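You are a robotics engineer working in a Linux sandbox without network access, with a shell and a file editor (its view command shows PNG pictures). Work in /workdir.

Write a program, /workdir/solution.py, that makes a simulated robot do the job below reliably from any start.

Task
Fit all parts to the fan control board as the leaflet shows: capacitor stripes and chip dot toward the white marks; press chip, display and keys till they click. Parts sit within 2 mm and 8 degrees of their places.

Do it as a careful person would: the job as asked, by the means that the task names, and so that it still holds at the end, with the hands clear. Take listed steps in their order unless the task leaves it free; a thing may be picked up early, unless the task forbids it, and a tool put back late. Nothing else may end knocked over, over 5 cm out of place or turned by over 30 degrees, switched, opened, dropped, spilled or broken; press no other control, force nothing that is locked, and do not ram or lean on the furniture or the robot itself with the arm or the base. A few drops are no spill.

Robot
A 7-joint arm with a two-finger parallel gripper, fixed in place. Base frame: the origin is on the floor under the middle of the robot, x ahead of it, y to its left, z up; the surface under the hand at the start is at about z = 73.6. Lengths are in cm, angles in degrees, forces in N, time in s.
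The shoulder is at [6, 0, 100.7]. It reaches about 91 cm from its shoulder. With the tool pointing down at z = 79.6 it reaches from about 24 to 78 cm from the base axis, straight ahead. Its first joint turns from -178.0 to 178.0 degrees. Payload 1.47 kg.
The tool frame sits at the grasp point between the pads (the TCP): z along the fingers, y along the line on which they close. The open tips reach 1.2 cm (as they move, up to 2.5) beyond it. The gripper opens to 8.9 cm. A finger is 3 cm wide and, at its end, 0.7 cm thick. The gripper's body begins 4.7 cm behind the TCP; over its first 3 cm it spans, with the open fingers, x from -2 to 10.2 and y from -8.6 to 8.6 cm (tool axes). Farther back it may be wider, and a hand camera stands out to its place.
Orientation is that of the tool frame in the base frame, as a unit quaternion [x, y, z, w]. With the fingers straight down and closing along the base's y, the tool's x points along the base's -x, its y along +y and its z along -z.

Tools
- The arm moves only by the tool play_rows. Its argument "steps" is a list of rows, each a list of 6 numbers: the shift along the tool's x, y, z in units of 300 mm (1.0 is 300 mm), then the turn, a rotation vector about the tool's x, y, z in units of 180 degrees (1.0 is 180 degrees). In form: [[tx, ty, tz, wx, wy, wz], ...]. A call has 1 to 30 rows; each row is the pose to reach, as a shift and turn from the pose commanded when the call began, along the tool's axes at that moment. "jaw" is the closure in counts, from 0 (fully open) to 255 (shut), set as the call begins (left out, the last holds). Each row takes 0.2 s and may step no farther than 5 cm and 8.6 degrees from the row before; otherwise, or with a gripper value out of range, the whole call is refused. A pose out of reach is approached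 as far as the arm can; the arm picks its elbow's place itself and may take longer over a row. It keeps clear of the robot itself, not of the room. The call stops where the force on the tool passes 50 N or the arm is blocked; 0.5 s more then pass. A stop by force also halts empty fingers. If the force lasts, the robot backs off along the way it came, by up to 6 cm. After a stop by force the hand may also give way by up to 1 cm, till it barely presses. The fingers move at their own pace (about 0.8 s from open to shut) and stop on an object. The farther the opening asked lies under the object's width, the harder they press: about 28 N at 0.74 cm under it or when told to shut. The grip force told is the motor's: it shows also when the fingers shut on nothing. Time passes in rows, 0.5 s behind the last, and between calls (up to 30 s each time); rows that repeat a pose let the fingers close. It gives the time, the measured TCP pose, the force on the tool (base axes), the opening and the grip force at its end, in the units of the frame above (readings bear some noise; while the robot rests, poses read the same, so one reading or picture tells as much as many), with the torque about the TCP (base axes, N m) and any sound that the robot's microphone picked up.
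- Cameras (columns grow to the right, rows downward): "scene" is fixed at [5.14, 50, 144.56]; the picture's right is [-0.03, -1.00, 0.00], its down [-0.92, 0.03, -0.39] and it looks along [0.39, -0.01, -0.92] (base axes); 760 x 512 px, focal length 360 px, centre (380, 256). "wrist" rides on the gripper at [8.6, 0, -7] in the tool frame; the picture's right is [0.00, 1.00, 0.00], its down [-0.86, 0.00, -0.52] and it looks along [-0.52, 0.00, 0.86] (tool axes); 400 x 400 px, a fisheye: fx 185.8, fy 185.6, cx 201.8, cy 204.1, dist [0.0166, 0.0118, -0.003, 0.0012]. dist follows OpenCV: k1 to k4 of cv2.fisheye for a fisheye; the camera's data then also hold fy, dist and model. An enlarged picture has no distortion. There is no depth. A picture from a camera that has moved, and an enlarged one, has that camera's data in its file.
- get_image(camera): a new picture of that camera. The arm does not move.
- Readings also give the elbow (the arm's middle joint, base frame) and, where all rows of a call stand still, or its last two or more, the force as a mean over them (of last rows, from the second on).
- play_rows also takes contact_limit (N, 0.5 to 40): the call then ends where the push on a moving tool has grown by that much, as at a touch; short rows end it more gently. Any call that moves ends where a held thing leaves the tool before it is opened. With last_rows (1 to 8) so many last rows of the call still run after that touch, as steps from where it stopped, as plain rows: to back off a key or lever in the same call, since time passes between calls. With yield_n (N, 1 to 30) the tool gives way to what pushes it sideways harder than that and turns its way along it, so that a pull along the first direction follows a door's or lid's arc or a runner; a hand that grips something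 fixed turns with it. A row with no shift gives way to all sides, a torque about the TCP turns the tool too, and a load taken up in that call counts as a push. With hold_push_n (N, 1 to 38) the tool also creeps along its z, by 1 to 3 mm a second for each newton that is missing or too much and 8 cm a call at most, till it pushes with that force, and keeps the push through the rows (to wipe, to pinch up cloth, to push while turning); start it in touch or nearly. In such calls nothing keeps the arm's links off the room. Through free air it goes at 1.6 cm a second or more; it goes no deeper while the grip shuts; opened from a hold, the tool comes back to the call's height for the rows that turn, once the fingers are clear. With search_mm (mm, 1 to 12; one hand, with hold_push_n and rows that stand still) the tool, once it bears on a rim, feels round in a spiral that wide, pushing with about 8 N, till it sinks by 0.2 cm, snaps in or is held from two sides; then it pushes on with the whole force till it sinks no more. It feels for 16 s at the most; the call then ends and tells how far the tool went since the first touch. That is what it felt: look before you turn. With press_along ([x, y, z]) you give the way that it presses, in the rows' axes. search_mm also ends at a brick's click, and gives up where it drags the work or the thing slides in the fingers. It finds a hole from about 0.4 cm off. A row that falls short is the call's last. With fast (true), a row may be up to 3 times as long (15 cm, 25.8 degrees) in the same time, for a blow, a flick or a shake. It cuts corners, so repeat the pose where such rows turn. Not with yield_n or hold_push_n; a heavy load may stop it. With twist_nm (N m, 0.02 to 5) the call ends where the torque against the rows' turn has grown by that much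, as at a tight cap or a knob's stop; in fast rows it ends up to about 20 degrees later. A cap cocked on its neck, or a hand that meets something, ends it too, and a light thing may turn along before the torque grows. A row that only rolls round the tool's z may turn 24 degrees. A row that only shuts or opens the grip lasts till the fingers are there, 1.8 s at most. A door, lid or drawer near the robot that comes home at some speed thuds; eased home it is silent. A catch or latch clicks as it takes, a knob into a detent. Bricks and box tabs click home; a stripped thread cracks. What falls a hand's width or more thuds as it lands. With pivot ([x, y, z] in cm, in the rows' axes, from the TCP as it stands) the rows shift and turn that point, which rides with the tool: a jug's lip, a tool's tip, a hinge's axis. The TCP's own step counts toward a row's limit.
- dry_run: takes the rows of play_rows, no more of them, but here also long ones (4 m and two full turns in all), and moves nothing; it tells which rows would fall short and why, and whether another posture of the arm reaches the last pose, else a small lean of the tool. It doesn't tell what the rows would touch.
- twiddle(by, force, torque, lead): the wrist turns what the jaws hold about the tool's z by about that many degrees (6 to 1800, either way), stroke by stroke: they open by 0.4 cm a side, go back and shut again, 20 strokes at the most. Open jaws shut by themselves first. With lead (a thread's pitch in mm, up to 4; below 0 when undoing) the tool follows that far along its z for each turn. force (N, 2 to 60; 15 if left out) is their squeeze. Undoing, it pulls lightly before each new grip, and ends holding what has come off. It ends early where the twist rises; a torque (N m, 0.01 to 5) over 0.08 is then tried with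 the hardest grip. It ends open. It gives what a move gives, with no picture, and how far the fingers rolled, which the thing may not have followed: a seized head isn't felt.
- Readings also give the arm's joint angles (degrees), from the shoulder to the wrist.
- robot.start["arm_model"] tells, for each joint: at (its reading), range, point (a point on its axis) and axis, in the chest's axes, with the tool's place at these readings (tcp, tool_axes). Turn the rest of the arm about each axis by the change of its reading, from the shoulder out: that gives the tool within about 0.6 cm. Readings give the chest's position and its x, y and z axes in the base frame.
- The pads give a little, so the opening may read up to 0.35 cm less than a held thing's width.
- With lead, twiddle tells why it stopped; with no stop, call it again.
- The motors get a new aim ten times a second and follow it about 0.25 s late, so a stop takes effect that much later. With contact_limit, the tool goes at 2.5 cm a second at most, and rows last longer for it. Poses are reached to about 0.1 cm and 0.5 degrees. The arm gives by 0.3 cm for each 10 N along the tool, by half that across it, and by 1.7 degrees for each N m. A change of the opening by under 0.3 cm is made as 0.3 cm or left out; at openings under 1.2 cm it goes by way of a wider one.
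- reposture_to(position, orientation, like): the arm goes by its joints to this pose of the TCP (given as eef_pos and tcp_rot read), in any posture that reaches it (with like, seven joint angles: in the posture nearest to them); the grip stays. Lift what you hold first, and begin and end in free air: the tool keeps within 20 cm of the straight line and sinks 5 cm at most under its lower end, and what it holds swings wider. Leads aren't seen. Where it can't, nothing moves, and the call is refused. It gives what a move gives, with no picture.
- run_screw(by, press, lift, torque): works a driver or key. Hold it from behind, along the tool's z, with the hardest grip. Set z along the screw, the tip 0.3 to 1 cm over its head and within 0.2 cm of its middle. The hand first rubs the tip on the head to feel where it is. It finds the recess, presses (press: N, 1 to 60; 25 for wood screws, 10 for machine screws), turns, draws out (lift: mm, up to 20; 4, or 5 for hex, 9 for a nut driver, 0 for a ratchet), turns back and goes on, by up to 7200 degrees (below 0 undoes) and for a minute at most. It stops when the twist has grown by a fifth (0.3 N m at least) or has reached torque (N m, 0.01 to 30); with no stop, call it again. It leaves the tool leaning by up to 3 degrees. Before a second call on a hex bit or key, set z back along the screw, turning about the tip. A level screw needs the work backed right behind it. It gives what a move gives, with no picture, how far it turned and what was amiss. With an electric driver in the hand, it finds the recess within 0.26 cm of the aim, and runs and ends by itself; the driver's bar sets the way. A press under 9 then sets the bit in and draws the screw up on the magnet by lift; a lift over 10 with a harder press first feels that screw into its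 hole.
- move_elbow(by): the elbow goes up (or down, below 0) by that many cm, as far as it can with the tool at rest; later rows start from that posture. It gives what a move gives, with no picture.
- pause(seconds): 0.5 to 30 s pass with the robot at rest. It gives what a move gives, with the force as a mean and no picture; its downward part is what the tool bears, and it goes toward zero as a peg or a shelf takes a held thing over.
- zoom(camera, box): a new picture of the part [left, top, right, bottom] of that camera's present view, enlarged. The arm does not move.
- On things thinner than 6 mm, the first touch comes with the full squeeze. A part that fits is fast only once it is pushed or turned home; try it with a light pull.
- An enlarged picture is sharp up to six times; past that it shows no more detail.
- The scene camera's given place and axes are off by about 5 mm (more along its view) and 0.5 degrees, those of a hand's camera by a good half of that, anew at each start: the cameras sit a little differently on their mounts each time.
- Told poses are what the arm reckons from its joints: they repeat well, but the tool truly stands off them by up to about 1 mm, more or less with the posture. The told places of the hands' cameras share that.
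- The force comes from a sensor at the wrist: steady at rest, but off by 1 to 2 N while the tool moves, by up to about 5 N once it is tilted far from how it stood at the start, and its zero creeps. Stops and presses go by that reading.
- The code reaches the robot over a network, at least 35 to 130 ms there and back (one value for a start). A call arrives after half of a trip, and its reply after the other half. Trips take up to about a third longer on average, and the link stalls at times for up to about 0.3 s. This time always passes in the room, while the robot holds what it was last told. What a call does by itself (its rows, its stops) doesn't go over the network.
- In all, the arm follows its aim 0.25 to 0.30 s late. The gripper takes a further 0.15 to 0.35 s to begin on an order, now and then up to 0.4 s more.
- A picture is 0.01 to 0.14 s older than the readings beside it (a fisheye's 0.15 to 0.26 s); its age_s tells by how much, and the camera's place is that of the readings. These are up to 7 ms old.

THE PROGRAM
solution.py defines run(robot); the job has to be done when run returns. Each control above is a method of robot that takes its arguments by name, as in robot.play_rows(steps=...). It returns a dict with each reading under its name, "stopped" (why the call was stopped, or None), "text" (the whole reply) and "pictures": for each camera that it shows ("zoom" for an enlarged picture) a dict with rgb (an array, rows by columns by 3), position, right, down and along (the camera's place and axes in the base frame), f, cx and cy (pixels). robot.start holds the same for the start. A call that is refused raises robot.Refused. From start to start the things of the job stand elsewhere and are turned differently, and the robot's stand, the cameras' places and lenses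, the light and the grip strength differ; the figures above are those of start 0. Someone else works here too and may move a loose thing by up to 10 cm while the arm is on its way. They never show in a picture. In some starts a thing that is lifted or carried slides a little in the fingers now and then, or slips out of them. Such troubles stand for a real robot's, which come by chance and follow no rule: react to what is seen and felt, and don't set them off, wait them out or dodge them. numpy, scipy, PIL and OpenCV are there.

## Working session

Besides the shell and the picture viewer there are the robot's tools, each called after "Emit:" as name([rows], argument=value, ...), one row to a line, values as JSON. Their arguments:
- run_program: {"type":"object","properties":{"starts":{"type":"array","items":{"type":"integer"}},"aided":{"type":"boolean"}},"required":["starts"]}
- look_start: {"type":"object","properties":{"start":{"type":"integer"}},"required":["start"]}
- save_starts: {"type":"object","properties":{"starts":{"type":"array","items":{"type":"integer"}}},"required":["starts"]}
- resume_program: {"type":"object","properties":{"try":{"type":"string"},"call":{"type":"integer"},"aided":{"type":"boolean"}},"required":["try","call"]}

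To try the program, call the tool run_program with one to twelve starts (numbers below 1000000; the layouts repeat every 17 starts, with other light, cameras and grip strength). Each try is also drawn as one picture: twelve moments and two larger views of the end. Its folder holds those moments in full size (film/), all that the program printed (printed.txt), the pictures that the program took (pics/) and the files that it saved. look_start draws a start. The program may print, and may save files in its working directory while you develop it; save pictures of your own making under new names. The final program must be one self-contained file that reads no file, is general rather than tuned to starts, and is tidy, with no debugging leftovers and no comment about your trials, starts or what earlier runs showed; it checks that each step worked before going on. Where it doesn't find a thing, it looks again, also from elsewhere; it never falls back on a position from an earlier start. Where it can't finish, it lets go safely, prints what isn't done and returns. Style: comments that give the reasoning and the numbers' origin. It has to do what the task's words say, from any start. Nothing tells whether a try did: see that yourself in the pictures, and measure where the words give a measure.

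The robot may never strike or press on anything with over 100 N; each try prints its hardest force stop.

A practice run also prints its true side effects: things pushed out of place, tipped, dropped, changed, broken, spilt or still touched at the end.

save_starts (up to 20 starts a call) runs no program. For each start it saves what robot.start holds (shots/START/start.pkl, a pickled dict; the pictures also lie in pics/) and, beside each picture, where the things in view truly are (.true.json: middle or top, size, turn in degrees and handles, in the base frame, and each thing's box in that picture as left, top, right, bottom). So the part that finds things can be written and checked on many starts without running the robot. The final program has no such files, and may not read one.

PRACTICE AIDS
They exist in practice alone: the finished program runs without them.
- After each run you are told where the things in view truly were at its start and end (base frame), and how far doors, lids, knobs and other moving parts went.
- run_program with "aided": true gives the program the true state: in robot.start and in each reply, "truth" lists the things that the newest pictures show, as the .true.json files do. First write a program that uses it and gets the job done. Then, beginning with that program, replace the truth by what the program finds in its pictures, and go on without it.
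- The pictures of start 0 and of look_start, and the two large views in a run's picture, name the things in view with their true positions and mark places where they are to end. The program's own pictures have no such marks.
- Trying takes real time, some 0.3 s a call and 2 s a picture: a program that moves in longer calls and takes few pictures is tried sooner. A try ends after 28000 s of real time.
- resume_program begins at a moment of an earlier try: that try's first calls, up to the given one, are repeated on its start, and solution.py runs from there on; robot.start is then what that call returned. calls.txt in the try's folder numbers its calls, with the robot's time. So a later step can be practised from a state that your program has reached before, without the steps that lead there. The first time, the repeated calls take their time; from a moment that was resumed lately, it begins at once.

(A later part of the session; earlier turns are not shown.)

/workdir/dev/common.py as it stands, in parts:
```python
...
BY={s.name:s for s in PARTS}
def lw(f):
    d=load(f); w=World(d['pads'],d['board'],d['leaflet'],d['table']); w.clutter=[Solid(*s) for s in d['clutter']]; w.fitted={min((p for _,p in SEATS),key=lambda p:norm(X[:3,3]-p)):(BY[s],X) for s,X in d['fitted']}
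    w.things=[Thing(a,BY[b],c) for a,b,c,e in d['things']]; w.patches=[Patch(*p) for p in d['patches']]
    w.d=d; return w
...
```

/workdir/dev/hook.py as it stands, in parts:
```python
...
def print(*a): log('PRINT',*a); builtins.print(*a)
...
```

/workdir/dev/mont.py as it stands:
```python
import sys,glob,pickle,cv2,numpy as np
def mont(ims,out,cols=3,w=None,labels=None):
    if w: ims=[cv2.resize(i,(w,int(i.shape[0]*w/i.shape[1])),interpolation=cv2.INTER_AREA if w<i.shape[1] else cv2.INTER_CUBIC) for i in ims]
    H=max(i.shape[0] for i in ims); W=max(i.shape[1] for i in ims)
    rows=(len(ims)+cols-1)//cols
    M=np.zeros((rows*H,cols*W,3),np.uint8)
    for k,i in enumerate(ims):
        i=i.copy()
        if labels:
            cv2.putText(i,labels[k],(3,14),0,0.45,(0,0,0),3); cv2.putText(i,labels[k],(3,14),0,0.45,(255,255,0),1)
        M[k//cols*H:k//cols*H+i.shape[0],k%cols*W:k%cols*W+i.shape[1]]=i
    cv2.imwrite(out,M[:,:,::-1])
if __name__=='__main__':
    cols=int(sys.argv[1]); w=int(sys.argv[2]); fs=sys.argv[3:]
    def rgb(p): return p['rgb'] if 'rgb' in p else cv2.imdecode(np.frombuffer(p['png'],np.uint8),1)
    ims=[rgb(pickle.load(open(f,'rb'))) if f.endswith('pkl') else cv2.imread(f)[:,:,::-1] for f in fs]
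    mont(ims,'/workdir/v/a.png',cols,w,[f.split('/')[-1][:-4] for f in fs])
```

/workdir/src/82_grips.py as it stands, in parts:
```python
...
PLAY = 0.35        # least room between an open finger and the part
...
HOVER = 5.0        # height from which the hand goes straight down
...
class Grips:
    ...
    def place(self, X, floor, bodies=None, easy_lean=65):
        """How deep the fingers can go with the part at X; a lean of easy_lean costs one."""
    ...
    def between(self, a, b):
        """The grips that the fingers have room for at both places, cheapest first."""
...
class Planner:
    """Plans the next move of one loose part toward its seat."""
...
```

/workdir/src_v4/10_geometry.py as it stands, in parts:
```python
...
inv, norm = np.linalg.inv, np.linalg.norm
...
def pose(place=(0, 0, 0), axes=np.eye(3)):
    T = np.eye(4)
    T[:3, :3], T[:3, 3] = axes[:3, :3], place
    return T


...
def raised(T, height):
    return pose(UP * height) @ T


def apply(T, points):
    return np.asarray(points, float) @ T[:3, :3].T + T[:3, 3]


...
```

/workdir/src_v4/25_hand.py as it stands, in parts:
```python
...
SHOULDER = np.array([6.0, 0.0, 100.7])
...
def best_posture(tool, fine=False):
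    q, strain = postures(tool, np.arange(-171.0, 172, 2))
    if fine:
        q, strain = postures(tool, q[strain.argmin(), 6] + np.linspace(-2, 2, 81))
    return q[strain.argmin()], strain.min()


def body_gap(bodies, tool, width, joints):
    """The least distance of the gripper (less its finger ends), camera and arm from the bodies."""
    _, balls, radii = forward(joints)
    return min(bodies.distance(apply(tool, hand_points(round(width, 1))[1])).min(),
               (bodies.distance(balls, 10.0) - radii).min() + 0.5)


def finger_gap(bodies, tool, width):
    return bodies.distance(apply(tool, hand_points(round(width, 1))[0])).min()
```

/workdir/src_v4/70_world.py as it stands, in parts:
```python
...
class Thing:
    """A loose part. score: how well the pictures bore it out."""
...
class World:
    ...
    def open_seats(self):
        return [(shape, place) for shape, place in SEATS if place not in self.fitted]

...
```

```bash
cd /workdir && cat dev/lg.sh && grep -n "=====\|GIVEUP" runs/029_start37/log.txt | cut -c1-90 | tail -12 && awk '/===== yellow/,/GIVEUP/' runs/029_start37/log.txt | grep -v "load\|confirm" | cut -c1-190 | head -50
```

```text
#!/bin/bash
# lg.sh RUN fromcall tocall [pattern] [width]
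awk -v a=$2 -v b=$3 '{n=substr($1,2)+0} n>=a&&n<=b' /workdir/runs/$1/log.txt | grep -v -e POSTURE | grep -E "${4:-.}" | sed -E 's/ [0-9]+s\/[0-9]+ / /; s/; the commanded pose.*//; s/stopped in row [0-9]+: //; s/reposture_to it found no way there; nothing moved//; s/  +/ /g; s/\[ /[/g; s/ \]/]/g; s/(^|[^0-9])0\./\1./g; s/([0-9][0-9]\.[0-9])[0-9]/\1/g; s/ capacitor//' | cut -c2-${5:-130}
184:[828 1106s/1710 v262] ===== relay (-6.8, 0, 0)
201:[882 1180s/1891 v270] ===== relay (-3.3, 0, 0)
218:[934 1252s/2087 v278] ===== purple capacitor (7.1, 0, 0)
233:[981 1316s/2226 v285] ===== purple capacitor (10.2, 0, 0)
248:[1027 1383s/2378 v292] ===== brown capacitor (0.3, -0.2, 0)
267:[1101 1504s/2634 v305] ===== brown capacitor (3.8, -0.2, 0)
282:[1148 1573s/2840 v312] ===== choke (-2.7, 3.6, 0)
308:[1254 1745s/3275 v331] ===== yellow capacitor (-6.3, 3.6, 0)
416:[1751 2507s/4290 v436] PRINT GIVEUP yellow capacitor
417:[1751 2507s/4290 v436] ===== grey capacitor (10.2, 3.6, 0)
437:[1823 2614s/4632 v449] ===== cooler (5.8, 3.6, 0)
472:[1923 2752s/5651 v463] ===== transformer (1.3, 3.6, 0)
[1254 1745s/3275 v331] ===== yellow capacitor (-6.3, 3.6, 0)
[1254 1745s/3275 v331]   haul
[1254 1745s/3276 v331]   plan r80 t90 -> t90 [ 3.46 64.51 74.52] c1.1 w1.9 lean30/30 tip[0.8 0.4 1. ] y[ 0. -0.  1.]
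[1282 1786s/3332 v337]  id [334, 335, 336] [ 3.99 65.38 73.97] 0.79 yellow capacitor True T[ 0.   -0.02 -0.04] tilt 90/90 yaw -0
[1282 1786s/3333 v337]   haul
[1282 1786s/3333 v337]   plan r65 t90 -> t90 [ 3.03 64.98 74.52] c0.6 w2.6 lean0/0 tip[ 0.  -0.4  1. ] y[-1. -0. -0.]
[1310 1828s/3389 v343]  id [340, 341, 342] [ 3.91 65.39 73.97] 0.79 yellow capacitor True T[0.03 0.01 0.05] tilt 90/90 yaw 1
[1310 1828s/3389 v343]   haul
[1310 1828s/3390 v343]   plan r65 t90 -> t90 [ 4.1  64.42 74.52] c0.7 w2.6 lean0/0 tip[-0.  -0.3  0.9] y[-1.  0.  0.]
[1338 1871s/3446 v349]  id [346, 347, 348] [ 3.92 65.4  73.97] 0.8 yellow capacitor True T[ 0.06 -0.03 -0.02] tilt 90/90 yaw -0
[1338 1871s/3446 v349]   haul
[1338 1871s/3447 v349]   plan r66 t90 -> t90 [ 3.19 64.71 74.52] c0.6 w2.6 lean0/0 tip[-0.  -0.4  0.9] y[-1.  0. -0.]
[1366 1913s/3501 v355]  id [352, 353, 354] [ 3.89 65.35 73.97] 0.77 yellow capacitor True T[-0.02 -0.05 -0.02] tilt 90/90 yaw -0
[1366 1913s/3501 v355]   haul
[1366 1913s/3502 v355]   plan r65 t90 -> t90 [ 3.19 64.71 74.52] c0.6 w2.6 lean0/0 tip[ 0.  -0.4  0.9] y[-1. -0.  0.]
[1394 1954s/3555 v361]  id [358, 359, 360] [ 3.93 65.38 73.97] 0.76 yellow capacitor True T[ 0.08 -0.01 -0.02] tilt 90/90 yaw -0
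[1394 1954s/3555 v361]   haul
[1394 1954s/3556 v361]   plan r65 t90 -> t90 [ 2.95 65.31 74.52] c0.6 w2.6 lean0/0 tip[ 0.  -0.4  1.3] y[ 1.  0. -0.]
[1422 1998s/3613 v367]  id [364, 365, 366] [ 3.93 65.4  73.97] 0.8 yellow capacitor True T[0.08 0.06 0.02] tilt 90/90 yaw 0
[1422 1998s/3614 v367]   haul
[1422 1998s/3614 v367]   plan r65 t90 -> t90 [ 2.95 65.32 74.52] c0.6 w2.6 lean0/0 tip[ 0.  -0.4  0.6] y[-1. -0. -0.]
[1450 2039s/3669 v373]  id [370, 371, 372] [ 3.83 65.41 73.97] 0.8 yellow capacitor True T[ 0.06 -0.06  0.01] tilt 90/90 yaw 0
[1450 2039s/3670 v373]   haul
[1450 2039s/3670 v373]   plan r65 t90 -> t90 [ 2.95 65.32 74.52] c0.6 w2.6 lean0/0 tip[-0.  -0.4  0.6] y[ 1. -0. -0.]
[1478 2083s/3725 v379]  id [376, 377, 378] [ 3.81 65.37 73.97] 0.8 yellow capacitor True T[0.09 0.05 0.  ] tilt 90/90 yaw 0
[1478 2083s/3725 v379]   haul
[1478 2083s/3726 v379]   plan r65 t90 -> t90 [ 2.95 65.32 74.52] c0.8 w2.6 lean15/15 tip[-0.  -0.   0.6] y[-1.  0.  0.]
[1506 2125s/3778 v385]  id [382, 383, 384] [ 3.86 65.34 73.97] 0.8 yellow capacitor True T[ 0.07 -0.02  0.01] tilt 90/90 yaw 0
[1506 2125s/3778 v385]   haul
[1506 2125s/3779 v385]   plan r65 t90 -> t90 [ 2.95 65.32 74.52] c0.8 w2.6 lean15/15 tip[-0.  -0.   0.3] y[ 1. -0. -0.]
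[1534 2167s/3833 v391]  id [388, 389, 390] [ 3.83 65.35 73.97] 0.81 yellow capacitor True T[0.09 0.01 0.02] tilt 90/90 yaw 0
[1534 2167s/3833 v391]   haul
[1534 2167s/3834 v391]   plan r65 t90 -> t90 [ 4.8  65.05 74.52] c1.0 w2.6 lean15/15 tip[0.  0.  1.6] y[1. 0. 0.]
[1563 2213s/3895 v397]  id [394, 395, 396] [ 3.93 65.4  73.97] 0.77 yellow capacitor True T[ 0.03  0.02 -0.02] tilt 90/90 yaw -0
[1563 2213s/3895 v397]   haul
[1563 2213s/3896 v397]   plan r65 t90 -> t90 [ 4.85 65.39 74.52] c0.6 w2.6 lean0/0 tip[ 0.  -0.4  1. ] y[-1. -0.  0.]
[1591 2254s/3950 v403]  id [400, 401, 402] [ 3.86 65.38 73.97] 0.79 yellow capacitor True T[0.09 0.05 0.03] tilt 90/90 yaw 0
[1591 2254s/3950 v403]   haul
[1591 2254s/3951 v403]   plan r65 t90 -> t90 [ 4.02 66.29 74.52] c0.9 w2.6 lean0/0 tip[-0.  -0.4 -0.2] y[ 1. -0.  0.]
[1619 2295s/4005 v409]  id [406, 407, 408] [ 3.87 65.39 73.97] 0.78 yellow capacitor True T[ 0.03  0.02 -0.01] tilt 90/90 yaw -0
[1619 2295s/4005 v409]   haul
[1619 2295s/4006 v409]   plan r65 t90 -> t90 [ 3.14 65.92 74.52] c0.6 w2.6 lean0/0 tip[-0.  -0.4  1. ] y[ 1. -0.  0.]
[1647 2337s/4060 v415]  id [412, 413, 414] [ 3.93 65.35 73.97] 0.79 yellow capacitor True T[ 0.08  0.   -0.03] tilt 90/90 yaw 0
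[1647 2337s/4060 v415]   haul
[1647 2337s/4061 v415]   plan r65 t90 -> t90 [ 2.95 65.29 74.52] c0.6 w2.6 lean0/0 tip[-0.  -0.4  0.6] y[ 1. -0. -0.]
[1675 2381s/4116 v421]  id [418, 419, 420] [ 3.83 65.33 73.97] 0.8 yellow capacitor True T[ 0.03 -0.05  0.03] tilt 90/90 yaw 0
[1675 2381s/4116 v421]   haul
[1675 2381s/4117 v421]   plan r66 t90 -> t90 [ 4.81 65.08 74.52] c1.0 w2.6 lean15/15 tip[0.  0.  1.6] y[-1. -0. -0.]
[1704 2428s/4181 v427]  id [424, 425, 426] [ 3.92 65.35 73.97] 0.76 yellow capacitor True T[0.11 0.   0.01] tilt 90/90 yaw -0
[1704 2428s/4181 v427]   haul
```

```bash
cd /workdir && cat src/22_parts.py src/25_hand.py; cat dev/p3.py; cat dev/common.py
```

```text
# ---------------------------------------------------------------------------
# The kit. Sizes and places were measured in calibrated close-up pictures.
# ---------------------------------------------------------------------------

SLIMMER = 0.05  # a drum looks this much thinner than the fingers find it
# Points on a part and their shades. A contrast under faint may be mere shading or a highlight.
Print = namedtuple("Print", "points shades faint", defaults=[0.1])


def pair(spacing):
    return [(-spacing / 2, 0), (spacing / 2, 0)]


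def lettering(z, *rows):
    """Light print on a top, in cells of 0.04 x 0.084 cm."""
    xs, ys = spaced(0.02 * len(rows[0]), 0.04), 0.03 - spaced(0.042 * len(rows), 0.084)
    shades = np.array([[" .+#".index(cell) for cell in row] for row in rows])
    return Print(grid(xs, ys, [z]), shades.T.ravel())


def capacitor(name, diameter, height, spacing, colour):
    """A can with a silver top, a dark cross on that, and a light stripe."""
    radius, stripe = (diameter - SLIMMER) / 2, 35
    out = ring(spaced(180, 4))
    sleeve = np.vstack([out * radius * r + UP * height * h
                        for r, h in ((1, 0.3), (1, 0.8), (0.8, 1), (0.9, 1))])
    top = np.vstack([out * radius * r + UP * height for r in (0.35, 0.5)])
    cross = -np.exp(-((np.abs(top[:, 0]) - np.abs(top[:, 1])) / 0.05) ** 2)
    return Shape(name, [drum(2 * radius, 0, height, colour)], pair(spacing),
                 discs=[(0, 0.73 * radius)], stripe=stripe, period=360, hull=[drum(diameter, 0, height)],
                 prints=[Print(sleeve, np.abs(heading(sleeve.T)) < stripe, 0.35), Print(top, cross)])


def chip():
    ends = np.vstack([ring(spaced(180, 20)) * 0.15 + [x, 0, 0.5] for x in (-1.45, 1.45)])
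    body = box(3.7, 1.42, 0, 0.5, "black")
    return Shape("chip", [body], discs=[(-1.45, 0.24)], prints=[Print(ends, ends[:, 0] < 0)],
                 period=360, reversible=False, hull=[body, box(3.4, 1.4, -0.4, 0)])


def display():
    frame = [[-1.2, -0.9, 0.8], [1.2, -0.9, 0.8], [1.2, 0.9, 0.8], [-1.2, 0.9, 0.8]]
    digits = [([s * x, -0.6, 0.8], [s * x, 0.6, 0.8]) for s in (-1, 1) for x in (0.8, 0.93)]
    body = box(2.5, 1.9, 0, 0.8, "white")
    return Shape("display", [body, box(2.4, 1.8, 0.76, 0.815, "glass")], period=360,
                 lines=[*zip(frame, np.roll(frame, 1, 0)), *digits],
                 reversible=False, hull=[body, box(2.2, 1.6, -0.4, 0)])


def key(name, diameter, colour):
    """A cap that is plain but for the dark bore in its underside."""
    underside = np.vstack([ring(spaced(180, 20)) * radius for radius in (0.15, 0.47)])
    return Shape(name, [drum(diameter, 0, 1.1, colour)], period=0,
                 prints=[Print(underside, norm(underside, axis=1) > 0.3)])


CHIP, DISPLAY = chip(), display()
WHITE_KEY, RED_KEY = key("white key", 1.23, "white"), key("red key", 1.49, "red")
TERMINAL = Shape(
    "terminal strip",
    [box(2.4, 1.2, 0, 1.05, "green")]
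    + [box(0.11, 1.2, 1.05, 1.5, "green", x=0.762 * k) for k in (-1.5, -0.5, 0.5, 1.5)]
    + [drum(0.55, 1.05, 1.32, "metal", x=0.762 * k) for k in (-1, 0, 1)],
    [(0.762 * k, 0) for k in (-1, 0, 1)], reversible=False, hull=[box(2.4, 1.2, 0, 1.5)])
BUZZER = Shape("buzzer", [drum(1.7 - SLIMMER, 0, 1.2, "black")], pair(0.76), discs=[(0, 0.15)],
               hull=[drum(1.7, 0, 1.2)])
RELAY = Shape(
    "relay", [box(1.9, 1.55, 0, 1.55, "blue")], [(-0.65, 0), (0.65, 0.5), (0.65, -0.5)],
    period=360, prints=[lettering(1.55, "   ... ....   .. ..    ..  ...     ..   ",
                                        "  .+#+.#++#. .#+.++  .+#+ +#.#+    ##.  ",
                                        "   .#+ ..#+   +#+#.    #+.#+ ++   +#++  ",
                                        "   .#+ +#+    .##+     #+.#+ #+   ##+#. ",
                                        "   .+.+##+.    +#.     ++ +#+#.  .+. +. ")])
PURPLE = capacitor("purple capacitor", 1.25, 2.0, 0.52, "purple")
BROWN = capacitor("brown capacitor", 1.6, 2.6, 0.75, "brown")
CHOKE = Shape(
    "choke",
    [drum(1.46, 0, 0.3, "iron"), drum(1.4, 0.3, 1.6, "copper"), drum(1.46, 1.6, 1.9, "iron")],
    pair(0.75), hull=[drum(1.5, 0, 1.9)])
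YELLOW = Shape("yellow capacitor", [box(2.6, 1.1, 0, 1.9, "yellow")], pair(2.25))
GREY = Shape("grey capacitor", [box(3.2, 1.4, 0, 2.4, "grey")], pair(2.75))
COOLER = Shape(
    "cooler",
    [box(2.3, 0.23, 0, 2.5, "metal")]
    + [box(0.11, 1.6, 0, 2.5, "metal", x=0.365 * k) for k in range(-3, 4)],
    pair(1.8), hull=[box(2.3, 1.6, 0, 2.5)])
TRANSFORMER = Shape(
    "transformer",
    [box(3.0, 2.6, 0, 0.45, "black"), box(3.2, 1.2, 0.45, 2.8, "iron"),
     box(2.0, 2.55, 0.45, 2.3, "yellow")],
    [(-1.0, -0.9), (1.0, -0.9), (-0.5, 0.9), (0.5, 0.9)], period=360, reversible=False,
    prints=[lettering(2.8, "    .++.  .++.  .++.   .+  +.        .+. .+++.   .+. .+.   ",
                           "   .+ .#..+ .#..#  #.  .#..#.   .   .+#+.+#.+#+  .#+ +#.   ",
                           "     .+.   .+. +#  #+   #++#    .     #+   .++    .#.++    ",
                           "    ++.   ++.  +#  #+   +##+          #+  .#+      ###.    ",
                           "   .##++ .##++  +##+    .##.   .+.    ++ .##++.    +#+     ")])
PARTS = [DISPLAY, CHIP, WHITE_KEY, RED_KEY, TERMINAL, BUZZER, RELAY, PURPLE, BROWN, CHOKE,
         YELLOW, GREY, COOLER, TRANSFORMER]
CLICKING = (DISPLAY, CHIP, WHITE_KEY, RED_KEY)

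# The leaflet's steps 2 to 10: each part with its seat in the board's frame. That frame lies
# in the middle of the board's top, x toward the keys, y toward the transformer's row.
STEPS = [
    [(DISPLAY, (-10.3, -3.6, 0.58)), (CHIP, (-5.4, -3.6, 0.5))],
    [(WHITE_KEY, (x, -3.6, 0.4)) for x in (5.1, 7.8, 10.5)] + [(RED_KEY, (2.2, -3.6, 0.4))],
    [(TERMINAL, (-10.3, 3.6, 0)), (BUZZER, (-1.2, -3.6, 0))],
    [(RELAY, (x, 0, 0)) for x in (-10.3, -6.8, -3.3)],
    [(PURPLE, (x, 0, 0)) for x in (7.1, 10.2)],
    [(BROWN, (x, -0.2, 0)) for x in (0.3, 3.8)],
    [(CHOKE, (-2.7, 3.6, 0)), (YELLOW, (-6.3, 3.6, 0))],
    [(GREY, (10.2, 3.6, 0)), (COOLER, (5.8, 3.6, 0))],
    [(TRANSFORMER, (1.3, 3.6, 0))],
]
SEATS = [entry for step in STEPS for entry in step]
HOLES = np.array([seat + pin.centre * [1, 1, 0] for shape, seat in SEATS for pin in shape.pins])
WHITE_MARKS = np.array([np.add(seat, [0.45, side * 0.5, 0]) for shape, seat in SEATS
                        if shape.stripe for side in (-1, 1)])

BOARD_HEIGHT = 3.2
BOARD = Shape(
    "board",
    [box(25, 11, -0.2, 0, "board"), box(28.4, 13.2, -BOARD_HEIGHT, -2.75, "metal")]
    + [box(1.45, 11.9, -2.75, 0.14, "black", x=x) for x in (-13.22, 13.22)]
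    + [drum(0.95, 0.14, 0.5, "metal", x, y) for x in (-13.27, 13.27) for y in (-4.5, 4.5)]
    + [box(2.6, 2, 0, 0.45, "black", -10.3, -3.6), box(3.9, 2, 0, 0.45, "black", -5.4, -3.6)]
    + [solid for x in (2.2, 5.1, 7.8, 10.5) for solid in
       (box(1.2, 1.2, 0, 0.37, "metal", x, -3.6), drum(0.45, 0.37, 0.75, "yellow", x, -3.6))],
    pitch=0.6)
BOARD.hull.append(box(23, 0.3, 0, 0.22, y=-1.9))  # the row of small resistors
FOAM_HEIGHT = 1.4
PAD = Shape("pad", [box(16.45, 22, 0.4, FOAM_HEIGHT, "foam"), box(17.2, 22.8, 0, 0.4, "black")], pitch=0.6)
# The leaflet's frame lies in its face, at the middle of its foot; it leans 30 degrees back.
LEAFLET = Shape("leaflet", [box(42.2, 30, -0.1, 0, "white", y=15)], pitch=0.9,
                lines=[([x, 0.8, 0], [x, 27.2, 0]) for x in (-10.1, 0, 10.1)]
                + [([-20, y, 0], [20, y, 0]) for y in (0.8, 9.6, 18.4, 27.2)],
                hull=[box(42.6, 30.6, -1.0, 0.1, y=15)])
LEAFLET_STAND = [box(43, 20.5, 0, 0.4, y=10), box(30, 10, 0, 14, y=14)]
LEAFLET_STANCE = pose(UP * 0.3, rot([60, 0, 0]))
TABLE = Shape("table", [box(144, 79, -3, 0, "wood")], pitch=1.5)
# The table stands in a corner of the room.
WALLS = [box(10, 300, -50, 150, x=76), box(300, 10, -50, 150, y=43.5)]


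# ---------------------------------------------------------------------------
# The robot's own body
# ---------------------------------------------------------------------------

# From the robot's arm model, with all joints at zero.
SHOULDER = np.array([6.0, 0.0, 100.7])
UPPER_ARM, FOREARM, WRIST = np.array([[5.25, 0, 29.3], [-7.75, 0, 34.25], [-7.6, 0, 24.65]])
LOWEST, HIGHEST = np.array([[-175, -116, -175, -3, -175, -95, -175],
                            [175, 118, 175, 181, 175, 178, 175]])
# The robot's column, and the scene camera's mast behind it, which the elbow cannot pass.
MAST = np.array([-9.0, 19.0])
STAND = pose(), [drum(14, 55, 109, None, *SHOULDER[:2]), drum(8, 55, 150, None, *MAST)]
# The wrist camera in the tool frame, as its pictures tell it.
MOUNT = pose([8.61, -0.02, -7.02], rot([0, -31.13, 0]) @ rot(UP * 90))
FULL_WIDTH = 8.87
FINGER_WIDTH, FINGER_END = 3.0, 0.7
PAD_SETBACK = 0.1  # the rubber ends this far short of the tip


def tip_reach(width):
    """How far the tips stand past the TCP; measured by touching the table."""
    return np.interp(width, [0, 1.2, 2.4, 3.4, 4.4, FULL_WIDTH], [2.44, 2.52, 2.54, 2.5, 2.41, 1.2])


def hand_solids(width):
    """Finger ends, the rest of the gripper and the camera; measured in side views."""
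    tip = tip_reach(width)
    knuckle = np.interp(width, [0, 3, FULL_WIDTH], [5.8, 6.4, 8.6]) - width / 2

    def both(thickness, low, high, length=FINGER_WIDTH):
        return [box(length, thickness, low, high, y=s * (width + thickness) / 2) for s in (-1, 1)]

    ends = both(FINGER_END, tip - 1.7, tip) + both(1.15, tip - 3.6, tip - 1.7)
    gripper = (both(2.4, tip - 5.2, tip - 3.6) + both(3.6, tip - 7, tip - 5.2)
               + both(knuckle, -9, tip - 7, 3.6)
               + [box(4, 9.6, -8, -4.7), box(7.4, 9.6, -15, -8), box(3, 3.3, -12.7, -8.7, x=-4)])
    camera = [box(2.6, 2.6, -9.4, -6.4, x=9.1), box(6, 1.6, -14, -8.6, x=6.5)]
    return ends, gripper, camera


@lru_cache(maxsize=None)
def hand_points(width):
    """Points over the finger ends and over all else, finely enough to catch a part's corner."""
    ends, gripper, camera = hand_solids(width)
    return (np.vstack([surface(s, p) for s, p in zip(ends, (0.35, 0.35, 0.6, 0.6))]),
            np.vstack([surface(s, 1.5) for s in gripper + camera]))


def forward(joints):
    """The tool's pose, and centres and radii of balls that enclose the arm's links."""
    q = joints
    upper = turns(2, q[0]) @ turns(1, q[1]) @ turns(2, q[2])
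    fore = upper @ turns(1, q[3])
    last = fore @ turns(2, q[4]) @ turns(1, q[5])
    elbow = SHOULDER + upper @ UPPER_ARM
    wrist = elbow + fore @ FOREARM
    tool = pose(wrist + last @ WRIST, last @ turns(2, q[6] + 180))
    balls = np.vstack([elbow, wrist - np.outer([0, 7, 14, 21, 28], fore[:, 2]),
                       apply(tool, np.outer([-17, -21, -25], UP))])
    return tool, balls, np.array([7, 6.5, 5.5, 5.5, 5.5, 5.5, 5.5, 4.8, 4.8])


def postures(tool, rolls):
    """The arm's postures for a tool pose, two for each angle of the last joint, and their strain.

    The last joint's angle places the wrist, its distance from the shoulder gives the
    elbow's angle, and the other joints follow in closed form.
    """
    def pitch(v):
        return np.degrees(np.arctan2(v[..., 0], v[..., 2]))

    q7 = np.repeat(rolls, 2)
    last = tool[:3, :3] @ turns(2, -q7 - 180)
    back = (SHOULDER - tool[:3, 3]) @ last + WRIST
    a, b = norm(UPPER_ARM), norm(FOREARM)
    bend = np.degrees(np.arccos(np.clip(((back ** 2).sum(1) - a * a - b * b) / (2 * a * b), -1, 1)))
    q4 = bend + pitch(UPPER_ARM) - pitch(FOREARM)
    plain = -FOREARM - UPPER_ARM @ turns(1, q4)
    sine = -back[:, 1] / plain[:, 0]
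    q5 = np.degrees(np.arcsin(np.clip(sine, -1, 1)))
    q5[1::2] = 180 - q5[1::2]
    plain[:, 0] *= np.cos(np.radians(q5))
    q6 = pitch(plain) - pitch(back)
    upper = last @ turns(1, -q6) @ turns(2, -q5) @ turns(1, -q4)
    sign = -np.sign(upper[:, 2, 0])
    q = wrap(np.c_[heading(upper[:, :, 2].T * sign), sign * angle_between(upper[:, :, 2], UP),
                   heading([-upper[:, 2, 0] * sign, upper[:, 2, 1] * sign]), q4, q5, q6, q7])
    room = np.minimum(q - LOWEST, HIGHEST - q).min(1)
    spare = norm((SHOULDER + upper @ UPPER_ARM)[:, :2] - MAST, axis=1) - 13
    # Least strain: the elbow straight above and off the mast, the wrist not flipped, no joint
    # near its stop.
    strain = (2 * np.abs(upper[:, 2, 1]) + np.abs(q[:, 2]) / 200 + (q[:, 4] / 170) ** 4
              + np.exp(-room / 8) + np.exp(-bend / 12) + 0.5 * np.exp(-spare))
    able = (np.abs(sine) < 1) & (bend > 12) & (room > 3) & (spare > 0) & (upper[:, 2, 2] > -0.2)
    return q, np.where(able & (np.abs(upper[:, 2, 1]) < 0.6), strain, np.inf)


def best_posture(tool, fine=False):
    q, strain = postures(tool, np.arange(-171.0, 172, 2))
    if fine:
        q, strain = postures(tool, q[strain.argmin(), 6] + np.linspace(-2, 2, 81))
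    return q[strain.argmin()], strain.min()


def body_gap(bodies, tool, width, joints):
    """The least distance of the gripper (less its finger ends), camera and arm from the bodies."""
    _, balls, radii = forward(joints)
    return min(bodies.distance(apply(tool, hand_points(round(width, 1))[1])).min(),
               (bodies.distance(balls, 10.0) - radii).min() + 0.5)


def finger_gap(bodies, tool, width):
    return bodies.distance(apply(tool, hand_points(round(width, 1))[0])).min()
from common import *
def job(a):
    shape,seat=SEATS[a]; w=lw('../runs/019_start9/p0323.pk'); w.things=[]; w.fitted={p:(s,pose(p)) for s,p in SEATS[:a]}; out=[]
    rng=np.random.default_rng(a)
    for X in stances(shape,False):
        X=spin(rng.uniform(0,360))@X@spin(rng.uniform(0,360)*(shape.round and abs(X[2,2])<.1)); X[:3,3]+=[58,30,w.table[2,3]]; t=Thing(1,shape,X); tried=[]; s=f'{shape.name[:8]} t{angle_between(X[:3,2],UP):.0f}x{abs(X[2,0]):.0f}'; t0=time.time()
        for _ in range(5):
            try: g,Y=Planner(w,t,seat,tried).plan(); tried.append(pose())
            except Trouble: s+=' FAIL'; break
            if Y is None: s+=f' seat c{g.cost:.1f}'; break
            low=apply(Y,np.vstack([surface(h,.2) for h in shape.hull]))[:,2].min()-w.table[2,3]
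            s+=f' >t{angle_between(Y[:3,2],UP):.0f}{"d"*int(low>.3)} c{g.cost:.1f}'; t.pose=raised(Y,-low)
            if shape in(CHIP,DISPLAY) and .3<Y[2,2]: t.pose=pose([*Y[:2,3],w.table[2,3]+.4],rot(swing(Y[:3,2],UP))@Y[:3,:3])
            if not shape.period:
                z=Y[:3,2]; to=UP*np.sign(z[2]) if abs(z[2])>.7 else unit(z*[1,1,0]); R=rot(swing(z,to))@Y[:3,:3]; c=apply(Y,shape.middle); c[2]=w.table[2,3]+(.55 if to[2] else shape.half[0]); t.pose=pose(c-R@shape.middle,R)
        out.append(s+f' {time.time()-t0:.1f}s')
    return '\n'.join(out)
if __name__=='__main__':
    for s in Pool(2).imap(job,eval(sys.argv[1])): print(s)
import sys,glob,pickle,time,os,json
os.environ["OMP_NUM_THREADS"]=os.environ["OPENBLAS_NUM_THREADS"]="1"
sys.path.insert(0,'/workdir/dev')
from mont import mont
import numpy as np, cv2
from collections import namedtuple
from functools import cached_property, lru_cache
from itertools import product
from scipy import ndimage
from scipy.optimize import least_squares
from scipy.spatial import ConvexHull
from scipy.spatial.transform import Rotation
np.set_printoptions(precision=3,suppress=True,linewidth=160)
for _f in sorted(glob.glob('/workdir/src/*.py')): exec(compile(open(_f).read(),_f,'exec'))
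def load(f): return pickle.load(open(f,'rb'))
def mkview(p,X=np.eye(4)):
    return View(p['rgb'].astype(np.float32),p,camera_pose(p)@X,Bodies([(p['T'],sum(hand_solids(p['width'])[:2],[]))]))
def draw(v,shape,X,others=None,k=1,im=None,col=(0,255,255)):
    if im is None: im=cv2.resize(np.clip(v.rgb,0,255).astype(np.uint8),None,fx=k,fy=k,interpolation=cv2.INTER_CUBIC)
    P,T=shape.edges(X,v.eye); P=P[v.shows(P,others)]
    for u in v.project(P): cv2.circle(im,tuple(np.round(((u+.5)*k-.5)*16).astype(int).tolist()),10,col,-1,cv2.LINE_AA,4)
    return im
def lv(f):
    p=load(f); p['rgb']=cv2.imdecode(np.frombuffer(p['png'],np.uint8),1)
    v=View(p['rgb']*p['gains'],p,camera_pose(p)@p['error'],Bodies([(p['T'],sum(hand_solids(p['width'])[:2],[]))])); v.n=int(os.path.basename(f)[:3]); v.tool=p['T']; return v
def vn(d,n): return lv(glob.glob(f'{d}/{n:03d}_*.pkl')[0])
BY={s.name:s for s in PARTS}
def lw(f):
    d=load(f); w=World(d['pads'],d['board'],d['leaflet'],d['table']); w.clutter=[Solid(*s) for s in d['clutter']]; w.fitted={min((p for _,p in SEATS),key=lambda p:norm(X[:3,3]-p)):(BY[s],X) for s,X in d['fitted']}
    w.things=[Thing(a,BY[b],c) for a,b,c,e in d['things']]; w.patches=[Patch(*p) for p in d['patches']]
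    w.d=d; return w
NM={'round buzzer':BUZZER,'terminal strip':TERMINAL,'blue relay':RELAY,'small purple capacitor':PURPLE,'tall brown capacitor':BROWN,'copper choke':CHOKE,'yellow filter capacitor':YELLOW,'grey motor capacitor':GREY,'finned board cooler':COOLER,'small transformer':TRANSFORMER,'long chip':CHIP,'two-digit display':DISPLAY,'cream key cap':WHITE_KEY,'red key cap':RED_KEY}
from multiprocessing import Pool
cv2.setNumThreads(1)
def u8(a): return np.clip(a,0,255).astype(np.uint8)
def crop(v,im,c,half=2.0,k=1):
    u=(v.project(c)*k).astype(int); r=int(half*v.scale(c)*k); im=np.pad(im,((r,r),(r,r),(0,0))); return im[u[1]:u[1]+2*r,u[0]:u[0]+2*r]
def lo(I):
    o=Bodies([]); o.__dict__.update(I['others']); return o
def cases(names):
    """(run dir, shape, pose, view numbers, truth)"""
    out=[]
    for d,k,M,rk,T,_ in load('/workdir/dev/id1.pk'):
        if M[0][1] in names and M[0][0]>.42: out.append((d,BY[M[0][1]],M[0][2],load(d+'/world.pk')['groups'][k],T))
    for f in sorted(glob.glob('../runs/*/i*.pk')):
        I=load(f)
        if I['m'][1] in names and I['m'][0]>.42: out.append((os.path.dirname(f),BY[I['m'][1]],I['m'][2],I['views'],None))
    return out
```

```bash
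cd /workdir && cat src/70_world.py src/80_lookout.py
```

```text
# ---------------------------------------------------------------------------
# What is known of the table
# ---------------------------------------------------------------------------

class Thing:
    """A loose part. score: how well the pictures bore it out."""

    def __init__(self, score, shape, X):
        self.score, self.shape, self.pose = score, shape, X

    @property
    def roll_known(self):
        """Only their pins tell how the buzzer and the choke are turned."""
        return self.shape not in (BUZZER, CHOKE) or self.pose[2, 2] < 0.95

    @property
    def centre(self):
        return apply(self.pose, self.shape.middle)


class Patch:
    """Ground on which something may lie. cells: points over it. strength: its contrast."""

    def __init__(self, cells, strength=0.0):
        self.cells, self.strength = cells, strength
        self.centre = cells.mean(0) + 0.8 * UP
        self.radius = norm((cells - self.centre)[:, :2], axis=1).max() + 0.2

    def apart_from(self, things):
        """What the things leave unexplained, if a part could lie there: no patch or one."""
        bodies = Bodies([(thing.pose, thing.shape.hull) for thing in things])
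        cells = self.cells[bodies.distance(self.cells + 0.55 * UP) > 0.6]
        return [Patch(cells, self.strength)] if len(cells) * CELL ** 2 > 0.6 else []


class World:
    def __init__(self, pads, board, leaflet, table):
        self.pads, self.board, self.leaflet, self.table = pads, board, leaflet, table
        self.clutter = []  # drums on the table over whatever else lies there
        self.patches = []  # not yet looked at closely, likeliest first
        self.things = []
        self.fitted = {}   # for a seat's place: its part's shape and pose in the board's frame

    def set_height(self, height):
        for X, above in ((self.table, 0), (self.pads[0], 0), (self.pads[1], 0),
                         (self.board, BOARD_HEIGHT), (self.leaflet, LEAFLET_STANCE[2, 3])):
            X[2, 3] = height + above

    def grounds(self):
        """What parts may lie on."""
        return [(self.table, TABLE.hull), (self.board, BOARD.hull), *((X, PAD.hull) for X in self.pads)]

    def furniture(self, clutter=True):
        return self.grounds() + [STAND, (self.leaflet, LEAFLET.hull),
                                 (self.leaflet @ inv(LEAFLET_STANCE), LEAFLET_STAND),
                                 (self.table, WALLS + self.clutter * clutter)]

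    def seated(self, but=None):
        return [(self.board @ X, shape.hull) for shape, X in self.fitted.values() if X is not but]

    def loose(self):
        return [(thing.pose, thing.shape.hull) for thing in self.things]

    def bodies(self, but=None):
        """All that is in the way. but: a seat whose part is left out."""
        return Bodies(self.furniture() + self.seated(but) + self.loose())

    def obstacles(self):
        """The bodies, and the tallest part on each patch."""
        unknown = [(pose(p.centre), [drum(2 * min(p.radius, 2), -0.8, 2.2)]) for p in self.patches]
        return Bodies(self.furniture() + self.seated() + self.loose() + unknown)

    def foam_under(self, thing):
        """The pad that a part's pins may be sunk in, if any."""
        pads = [X for X in self.pads
                if (np.abs(apply(inv(X), thing.pose[:3, 3]) - FOAM_HEIGHT * UP) < [*PAD.half[:2] + 1, 0.75]).all()]
        return pads[0] if pads and thing.shape.pins and thing.pose[2, 2] > 0.8 else None

    def on_board(self, thing):
        return thing.centre[2] > self.board[2, 3]

    def open_seats(self):
        return [(shape, place) for shape, place in SEATS if place not in self.fitted]

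    def missing(self):
        """How many parts are neither fitted nor found for sure."""
        return sum((Counter(shape for shape, _ in self.open_seats())
                    - Counter(thing.shape for thing in self.things if thing.score > SURE)).values())

    def patch_around(self, point, radius):
        cells = point + grid(spaced(radius, CELL), spaced(radius, CELL), [0])
        cells = cells[norm(cells - point, axis=1) < radius]
        return Patch(np.c_[cells[:, :2], self.floor(cells)])

    def floor(self, points):
        """Heights of the ground under the points."""
        points = np.reshape(points, (-1, 3))
        heights = np.full(len(points), self.table[2, 3])
        for X, solids in self.grounds()[1:]:
            top = solids[0]
            over = (np.abs(apply(inv(X), points)[:, :2]) < top.half[:2]).all(1)
            heights[over] = X[2, 3] + top.centre[2] + top.half[2]
        return heights


# ---------------------------------------------------------------------------
# Looking around
# ---------------------------------------------------------------------------

TABLE_HEIGHT = 73.6  # as the robot's description gives it; good to about 1 cm
BARE_SPOT = (1.3, 3.6, 0)  # the transformer's place, the last on the board to be filled
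HALVES = (-6, 0, 0), (6, 0, 0)  # of the board


class Lookout:
    """Moves the camera about and keeps the world up to date."""

    def __init__(self, arm, eyes):
        self.arm, self.eyes = arm, eyes
        self.world, self.calibrated = None, False
        self.lost_at = None  # where a part that has gone missing was last

    def expect_at(self, point, also=()):
        """A part that is no longer known is first looked for here."""
        self.lost_at, self.world.patches = point, [self.world.patch_around(point, 2.8), *also]

    def go(self, tool):
        self.arm.travel(tool, self.world.obstacles() if self.world else Bodies([STAND]))

    def visit(self, tool):
        """Goes to a viewpoint, if there is one and a way to it; tells whether it got there."""
        try:
            if tool is not None:
                self.go(tool)
            return tool is not None
        except NoWay:
            return False

    def station(self, eye, point, **choices):
        return self.visit(self.eyes.vantage(eye, point, self.world.bodies(), **choices))

    def wide_views(self, azimuths):
        """From 34 cm over the table and close to the robot, the hand is clear of everything."""
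        here = azimuth_of(self.arm.tool[:3, 3])
        return [self.eyes.zoom([50, 0, 350, 300])
                for azimuth in sorted(azimuths, reverse=bool(here > np.mean(azimuths)))
                if any(self.visit(pose([*(SHOULDER + reach * ring(azimuth))[:2], TABLE_HEIGHT + 34],
                                       leaning(azimuth, 33))) for reach in (38, 43))]

    def find_furniture(self):
        height = self.world.table[2, 3] if self.world else TABLE_HEIGHT
        views = self.wide_views([-15, 30, 75])
        try:
            found = find_furniture(views, height)
        except Trouble:
            found = find_furniture(views + self.wide_views([-45, 10, 50, 100]), height)
        world = self.world = self.world or World(*found)
        world.pads, board, world.leaflet, world.table = found
        world.board = same_way(board, world.board)
        world.set_height(height if self.calibrated else world.board[2, 3] - BOARD_HEIGHT)

    def board_views(self):
        return [self.eyes.look(apply(self.world.board, half), 6.0) for half in HALVES]

    def sight_holes(self, views):
        """Aligns the board to the holes that the views of its halves show; gives these sightings."""
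        world = self.world
        found = [find_holes(view, apply(world.board, half), 8.0) for view, half in zip(views, HALVES)]
        yaws = np.add.outer([0] if world.fitted else [0, 180], np.arange(-3, 3.1, 0.5)).ravel()
        board, count = align_holes(world.board, np.vstack(found), 2.0, yaws)
        if count < 4:
            return []
        world.board = settle_board(board, np.vstack(found))
        matches = [match_holes(board, holes, 0.24) for holes in found]
        return [(view, view.project(holes[near]), HOLES[which])
                for view, holes, (near, which) in zip(views, found, matches)]

    def locate_board(self):
        """Finds the board from above, also if it was moved; gives the sightings of its holes.

        Once these are nearly all filled, its edges have to do.
        """
        world = self.world
        for x in (0, 0, -6, 6):
            if self.station(apply(world.board, [x, 0, 22]), world.board[:3, 3]):
                views = self.board_views()
                sightings = self.sight_holes(views)
                if sightings:
                    return sightings
                board, support = trace_board(world.board, views, Bodies(world.seated()))
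                if world.fitted and support > 0.69:  # it scores 0.8, and 0.6 if slid along an edge
                    world.board = board
                    return []
            if self.station(apply(world.board, [x, 0, 36]), world.board[:3, 3]):
                views = [self.eyes.look(world.board[:3, 3], 28)]
                board = find_board(views, raised(world.board, -BOARD_HEIGHT))
                world.board = same_way(board, world.board)
                world.set_height(world.table[2, 3])
        raise Trouble("the board cannot be made out")

    def track_board(self, spot, held=(), reach=0.7):
        """Corrects the board's pose by the open holes that are in sight near a spot on it.

        Tells whether it still stands about where it stood.
        """
        world, arm = self.world, self.arm
        camera = arm.tool @ MOUNT
        holes = apply(world.board, HOLES)
        screens = Bodies([(world.board, BOARD.hull), *world.seated(), *held,
                          (arm.tool, sum(hand_solids(arm.width)[:2], []))])
        ways = holes - camera[:3, 3]
        holes = holes[~screens.hide(camera[:3, 3], holes + 0.25 * UP, 0.2)
                      & (angle_between(ways, camera[:3, 2]) < 48) & (angle_between(ways, -UP) < 62)]
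        target = apply(world.board, [*spot[:2], 0])
        if len(holes) > 1:
            nearest = holes[norm(holes - target, axis=1).argmin()]
            holes = holes[norm(holes - nearest, axis=1) < 6]
            centre = (holes.min(0) + holes.max(0)) / 2
            half = norm(holes - centre, axis=1).max() + 1.2
            found = find_holes(self.eyes.look(centre, half), centre, half + 1)
            board, count = align_holes(world.board, found, reach, (0, -1.5, 1.5, -3, 3))
            if count >= max(2, 0.3 * len(holes), 0.7 * len(found)):
                world.board = settle_board(board, found)
                return True
        return False

    def feel_height(self):
        """Sets all heights by touching the bare board with the shut fingers."""
        arm, spot = self.arm, apply(self.world.board, BARE_SPOT)
        self.go(pose(spot + UP * (tip_reach(0) + 3), leaning(azimuth_of(spot))))
        if not self.track_board(BARE_SPOT, reach=1.3):
            raise Trouble("the board is not where it was seen")
        arm.set_width(0)
        arm.shift(-1.8 * UP)
        touched, height = arm.touch(-2.7 * UP), arm.tip[2]
        arm.shift(5 * UP)
        arm.set_width(FULL_WIDTH)
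        if not touched:
            raise Trouble("the fingers did not meet the board")
        self.world.set_height(height - BOARD_HEIGHT)

    def calibrate(self):
        """Finds the board exactly, the camera's mounting error and its colour cast."""
        world, sightings = self.world, []
        first = self.locate_board()
        world.board = resect_board(first, world.board)
        world.set_height(world.board[2, 3] - BOARD_HEIGHT)
        self.feel_height()
        # Turning the hand parts the camera's offset from the board's; two heights give its tilt.
        for twist, x, height in ((-150, 3, 18), (-75, -4, 27), (0, 4, 18), (75, 4, 27), (150, -3, 18)):
            if self.station(apply(world.board, [x, 0, height]), world.board[:3, 3], twists=[twist]):
                sightings += self.sight_holes(self.board_views())
        if len(sightings) < 6:
            raise Trouble("too few views of the board's holes")
        error, world.board = adjust_camera(sightings, world.board)
        self.eyes.error = self.eyes.error @ error
        whites = []
        for view, _, _ in sightings:
            view.set_camera(view.camera @ error)
            marks = apply(world.board, WHITE_MARKS)
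            whites.append(sample(view.rgb, view.project(marks)[None])[0][view.shows(marks)])
        whites = np.vstack(whites)
        # The darkest marks are those least likely to be burnt out.
        white = np.median(whites[whites.sum(1) <= np.percentile(whites.sum(1), 30)], 0)
        self.eyes.gains *= white.mean() / white
        self.calibrated = True

    def scan(self, y):
        """Views of the table at about 10 pixels per cm, from a row of stations over it."""
        bench, views = bench_frame(self.world.pads), []
        for x in np.arange(-40, 41, 20) * (1 if apply(inv(bench), self.arm.tip)[0] < 0 else -1):
            for back in (0, 8, 16):
                if self.station(apply(bench, [x, y - back, 38]), apply(bench, [x, y + 22, 0])):
                    views += [self.eyes.zoom([u, v, u + 105, v + 105])
                              for u, v in product((52, 148, 244), (50, 146))]
                    break
        return views

    def survey(self, rows=(0,)):
        """Maps what lies about. Parts that still lie where they lay stay known."""
        world = self.world
        ahead = azimuth_of(world.board[:3, 3])
        world.clutter = find_clutter(self.wide_views([ahead - 30, ahead + 5, ahead + 40]), world)
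        views = [view for y in rows for view in self.scan(y)]
        slack = [1, 1, 0.01, 0.01, 0.01, 3]
        world.pads = [refine(PAD, X, views, slack, reach=0.4) for X in world.pads]
        world.leaflet = refine(LEAFLET, world.leaflet, views, slack, reach=0.6)
        world.set_height(world.table[2, 3])
        patches = find_patches(views, world, on_board=self.lost_at is not None)
        world.things = [thing for thing in world.things if any(
            norm((patch.cells - thing.centre)[:, :2], axis=1).min() < 0.5 for patch in patches)]
        centre, spread = (world.board[:3, 3], 50) if self.lost_at is None else (self.lost_at, 20)
        world.patches = sorted(
            (rest for patch in patches for rest in patch.apart_from(world.things)),
            key=lambda p: -p.strength / (1 + (norm((p.centre - centre)[:2]) / spread) ** 4))[:45]

    def close_views(self, patch, others=(), turned=0):
        """Views of a patch from above and from two sides, and of other patches on the way."""
        point, bodies = patch.centre, self.world.bodies()
        probes = point + ring(np.arange(0, 360, 60)) * 0.6 * patch.radius
        ways = [UP] + [UP * np.cos(np.radians(tilt)) + side * np.sin(np.radians(tilt))
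                       for tilt in (20, 30, 42)
                       for side in ring(azimuth_of(point) + turned + np.arange(0, 360, 30))]
        hidden = [bodies.hide(point + 21 * way, probes, -0.1).mean() for way in ways]
        views, used = {p: [] for p in (patch, *others)}, []

        def merit(k):
            apart = min([angle_between(ways[k], way) for way in used], default=0)
            spread = sum(angle_between(ways[k], way) for way in used)
            return apart + 0.3 * spread - 0.3 * angle_between(ways[k], UP) - 80 * hidden[k]

        for _ in range(3):
            for k, distance in product(sorted(range(len(ways)), key=merit, reverse=True), (21, 28)):
                tool = self.eyes.vantage(point + distance * ways[k], point, bodies)
                if self.visit(tool):
                    used.append(ways[k])
                    for p in views:
                        if self.eyes.frames(tool, p.centre):
                            views[p].append(self.eyes.look(p.centre, p.radius + 1.3))
                    break
        return views

    def inspect(self, patch, others=()):
        """Looks closely at a patch, and at others near it, and notes the parts found there."""
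        world = self.world
        shapes = list(dict(world.open_seats()))
        for place, views in self.close_views(patch, others).items():
            if place is not patch and len(views) < 3:
                continue
            world.patches = [p for p in world.patches if p is not place]
            floors = [(height, height > world.table[2, 3] + 1)
                      for height in np.unique(place.cells[:, 2].round(3))]
            rests = place.apart_from(world.things) if views else []
            while rests:
                rest = rests.pop()
                match = identify(views, rest.cells, floors, world.bodies(), shapes)
                doubtful = match.score < SURE or not match.way_is_clear
                if doubtful and match.score > 0.8 * LIKELY and len(views) < 4:
                    views += self.close_views(rest, turned=75)[rest]
                    match = identify(views, rest.cells, floors, world.bodies(), shapes)
                thing = Thing(*match[:3])
                if match.score > LIKELY and Bodies(world.loose() + world.seated()).distance(thing.centre) > 0:
                    world.things.append(thing)
                    rests = rest.apart_from(world.things) if rest.strength else []

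    def review(self):
        """Looks over the fitted parts. Those that don't stand right, even on a closer look,
        count as loose again."""
        world, views = self.world, []
        self.locate_board()
        for x in (-7, 7):
            if self.station(apply(world.board, [x, 0, 24]), apply(world.board, [x / 2, 0, 0])):
                views += [self.eyes.look(apply(world.board, [spot, 0, 1]), 6.5)
                          for spot in (x, -x / 4)]
        for place, (shape, seat) in list(world.fitted.items()):
            X, others = world.board @ seat, world.bodies(but=seat)
            patch = world.patch_around(X[:3, 3], 1.0)
            if not (stands_right(shape, X, views, others)
                    or stands_right(shape, X, self.close_views(patch)[patch], others)):
                del world.fitted[place]
                self.expect_at(X[:3, 3], world.patches)

    def find(self, shape):
        """A loose part of a shape. All others are identified too, as they may be in the way."""
        world = self.world
        for rows in ((), (0,), (-15, 0, 18)):
            if rows:
                self.find_furniture()
                self.locate_board()
                self.survey(rows)
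            while world.patches and world.missing():
                likely = world.patches[:world.missing() + 2]
                patch = min(likely[:world.missing()], key=lambda p: norm(p.centre - self.arm.tip))
                world.patches.remove(patch)
                self.inspect(patch, [p for p in likely if 0 < norm(p.centre - patch.centre) < 6])
            things = [thing for thing in world.things if thing.shape is shape]
            if things:
                world.patches = []
                # One on the board goes first, then a lying one, as it needs more room to go in.
                return min(things, key=lambda thing: (
                    not world.on_board(thing), thing.score < SURE, thing.pose[2, 2] > 0.9))
        raise NotFound("it is nowhere in sight")
```

```bash
cd /workdir/dev && cat > p4.py <<'E'
from common import *
def why(tool,width,bodies):
    out=[]
    for T in (tool, raised(tool, HOVER)):
        joints, strain = best_posture(T)
        if np.isinf(strain): out.append('unreach'); continue
        out.append(f's{strain:.1f} b{body_gap(bodies, T, width + 2 * PLAY, joints):.2f} f{finger_gap(bodies, T, width + 2 * PLAY):.2f}')
    return out
for f in sys.argv[1:]:
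    w=lw('../runs/'+f); name,X=w.d['thing']; shape=BY[name]; seat=[p for s,p in w.open_seats() if s is shape][0]
    t=Thing(1,shape,X); P=Planner(w,t,seat,[pose()]); G=P.grips
    print(f,name,'seat r',norm((apply(w.board,seat)-SHOULDER)[:2]))
    S=G.place(P.seats[0],w.board[2,3],P.bodies,38)
    for X in P.rests:
        R=G.place(X,0.0); gs=list(G.between(R,S)); print(' rest',X[2,:3].round(2),len(gs))
        for g in gs[:8]:
            T=P.seats[0]@g.tool; print('    ',round(g.cost,1),round(g.width,1),(T[:3,2]@w.board[:3,:3]).round(2),why(T,g.width,P.bodies))
E
ls ../runs/029_start37/p1[23]*; python3 p4.py 029_start37/p1310.pk
```

```text
../runs/029_start37/p1208.pk
../runs/029_start37/p1254.pk
../runs/029_start37/p1282.pk
../runs/029_start37/p1310.pk
../runs/029_start37/p1338.pk
../runs/029_start37/p1366.pk
../runs/029_start37/p1394.pk
029_start37/p1310.pk yellow capacitor seat r 64.2815536811854
 rest [ 1. -0.  0.] 18
     1.9 1.1 [-0.42  0.   -0.91] ['s0.1 b1.69 f0.31', 's0.0 b3.00 f3.00']
     1.9 1.1 [-0.42  0.   -0.91] ['s0.1 b1.69 f0.31', 's0.0 b3.00 f3.00']
     2.0 1.1 [-0.5   0.   -0.87] ['s0.1 b1.35 f0.12', 's0.1 b3.00 f3.00']
     2.0 1.1 [-0.5   0.   -0.87] ['s0.1 b1.35 f0.12', 's0.1 b3.00 f3.00']
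     2.1 1.1 [-0.57  0.   -0.82] ['s0.0 b1.30 f0.24', 's0.0 b3.00 f3.00']
     2.1 1.1 [-0.57  0.   -0.82] ['s0.0 b1.30 f0.24', 's0.0 b3.00 f3.00']
     2.2 1.1 [-0.64  0.   -0.77] ['s0.1 b1.00 f0.13', 's0.1 b3.00 f3.00']
     2.2 1.1 [-0.64  0.   -0.77] ['s0.1 b1.00 f0.13', 's0.1 b3.00 f3.00']
 rest [0. 1. 0.] 18
     2.6 2.6 [ 0.   -0.42 -0.91] ['unreach', 'unreach']
     2.6 2.6 [ 0.   -0.42 -0.91] ['unreach', 'unreach']
     2.8 2.6 [ 0.   -0.5  -0.87] ['unreach', 'unreach']
     2.8 2.6 [ 0.   -0.5  -0.87] ['unreach', 'unreach']
     3.1 2.6 [ 0.   -0.57 -0.82] ['unreach', 'unreach']
     3.1 2.6 [ 0.   -0.57 -0.82] ['unreach', 'unreach']
     3.9 2.6 [ 0.   -0.71 -0.71] ['unreach', 'unreach']
     3.9 2.6 [ 0.   -0.71 -0.71] ['unreach', 'unreach']
 rest [ 0. -1.  0.] 0
 rest [-1. -0.  0.] 18
     1.9 1.1 [ 0.42 -0.   -0.91] ['s0.1 b2.02 f0.31', 's0.1 b3.00 f3.00']
     1.9 1.1 [ 0.42 -0.   -0.91] ['s0.1 b2.02 f0.31', 's0.1 b3.00 f3.00']
     2.0 1.1 [ 0.5  -0.   -0.87] ['s0.2 b1.69 f0.12', 's0.2 b3.00 f3.00']
     2.0 1.1 [ 0.5  -0.   -0.87] ['s0.2 b1.69 f0.12', 's0.2 b3.00 f3.00']
     2.1 1.1 [ 0.57 -0.   -0.82] ['s0.3 b1.64 f0.24', 's0.4 b3.00 f3.00']
     2.1 1.1 [ 0.57 -0.   -0.82] ['s0.3 b1.64 f0.24', 's0.4 b3.00 f3.00']
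     2.2 1.1 [ 0.64 -0.   -0.77] ['unreach', 'unreach']
     2.2 1.1 [ 0.64 -0.   -0.77] ['unreach', 'unreach']
```

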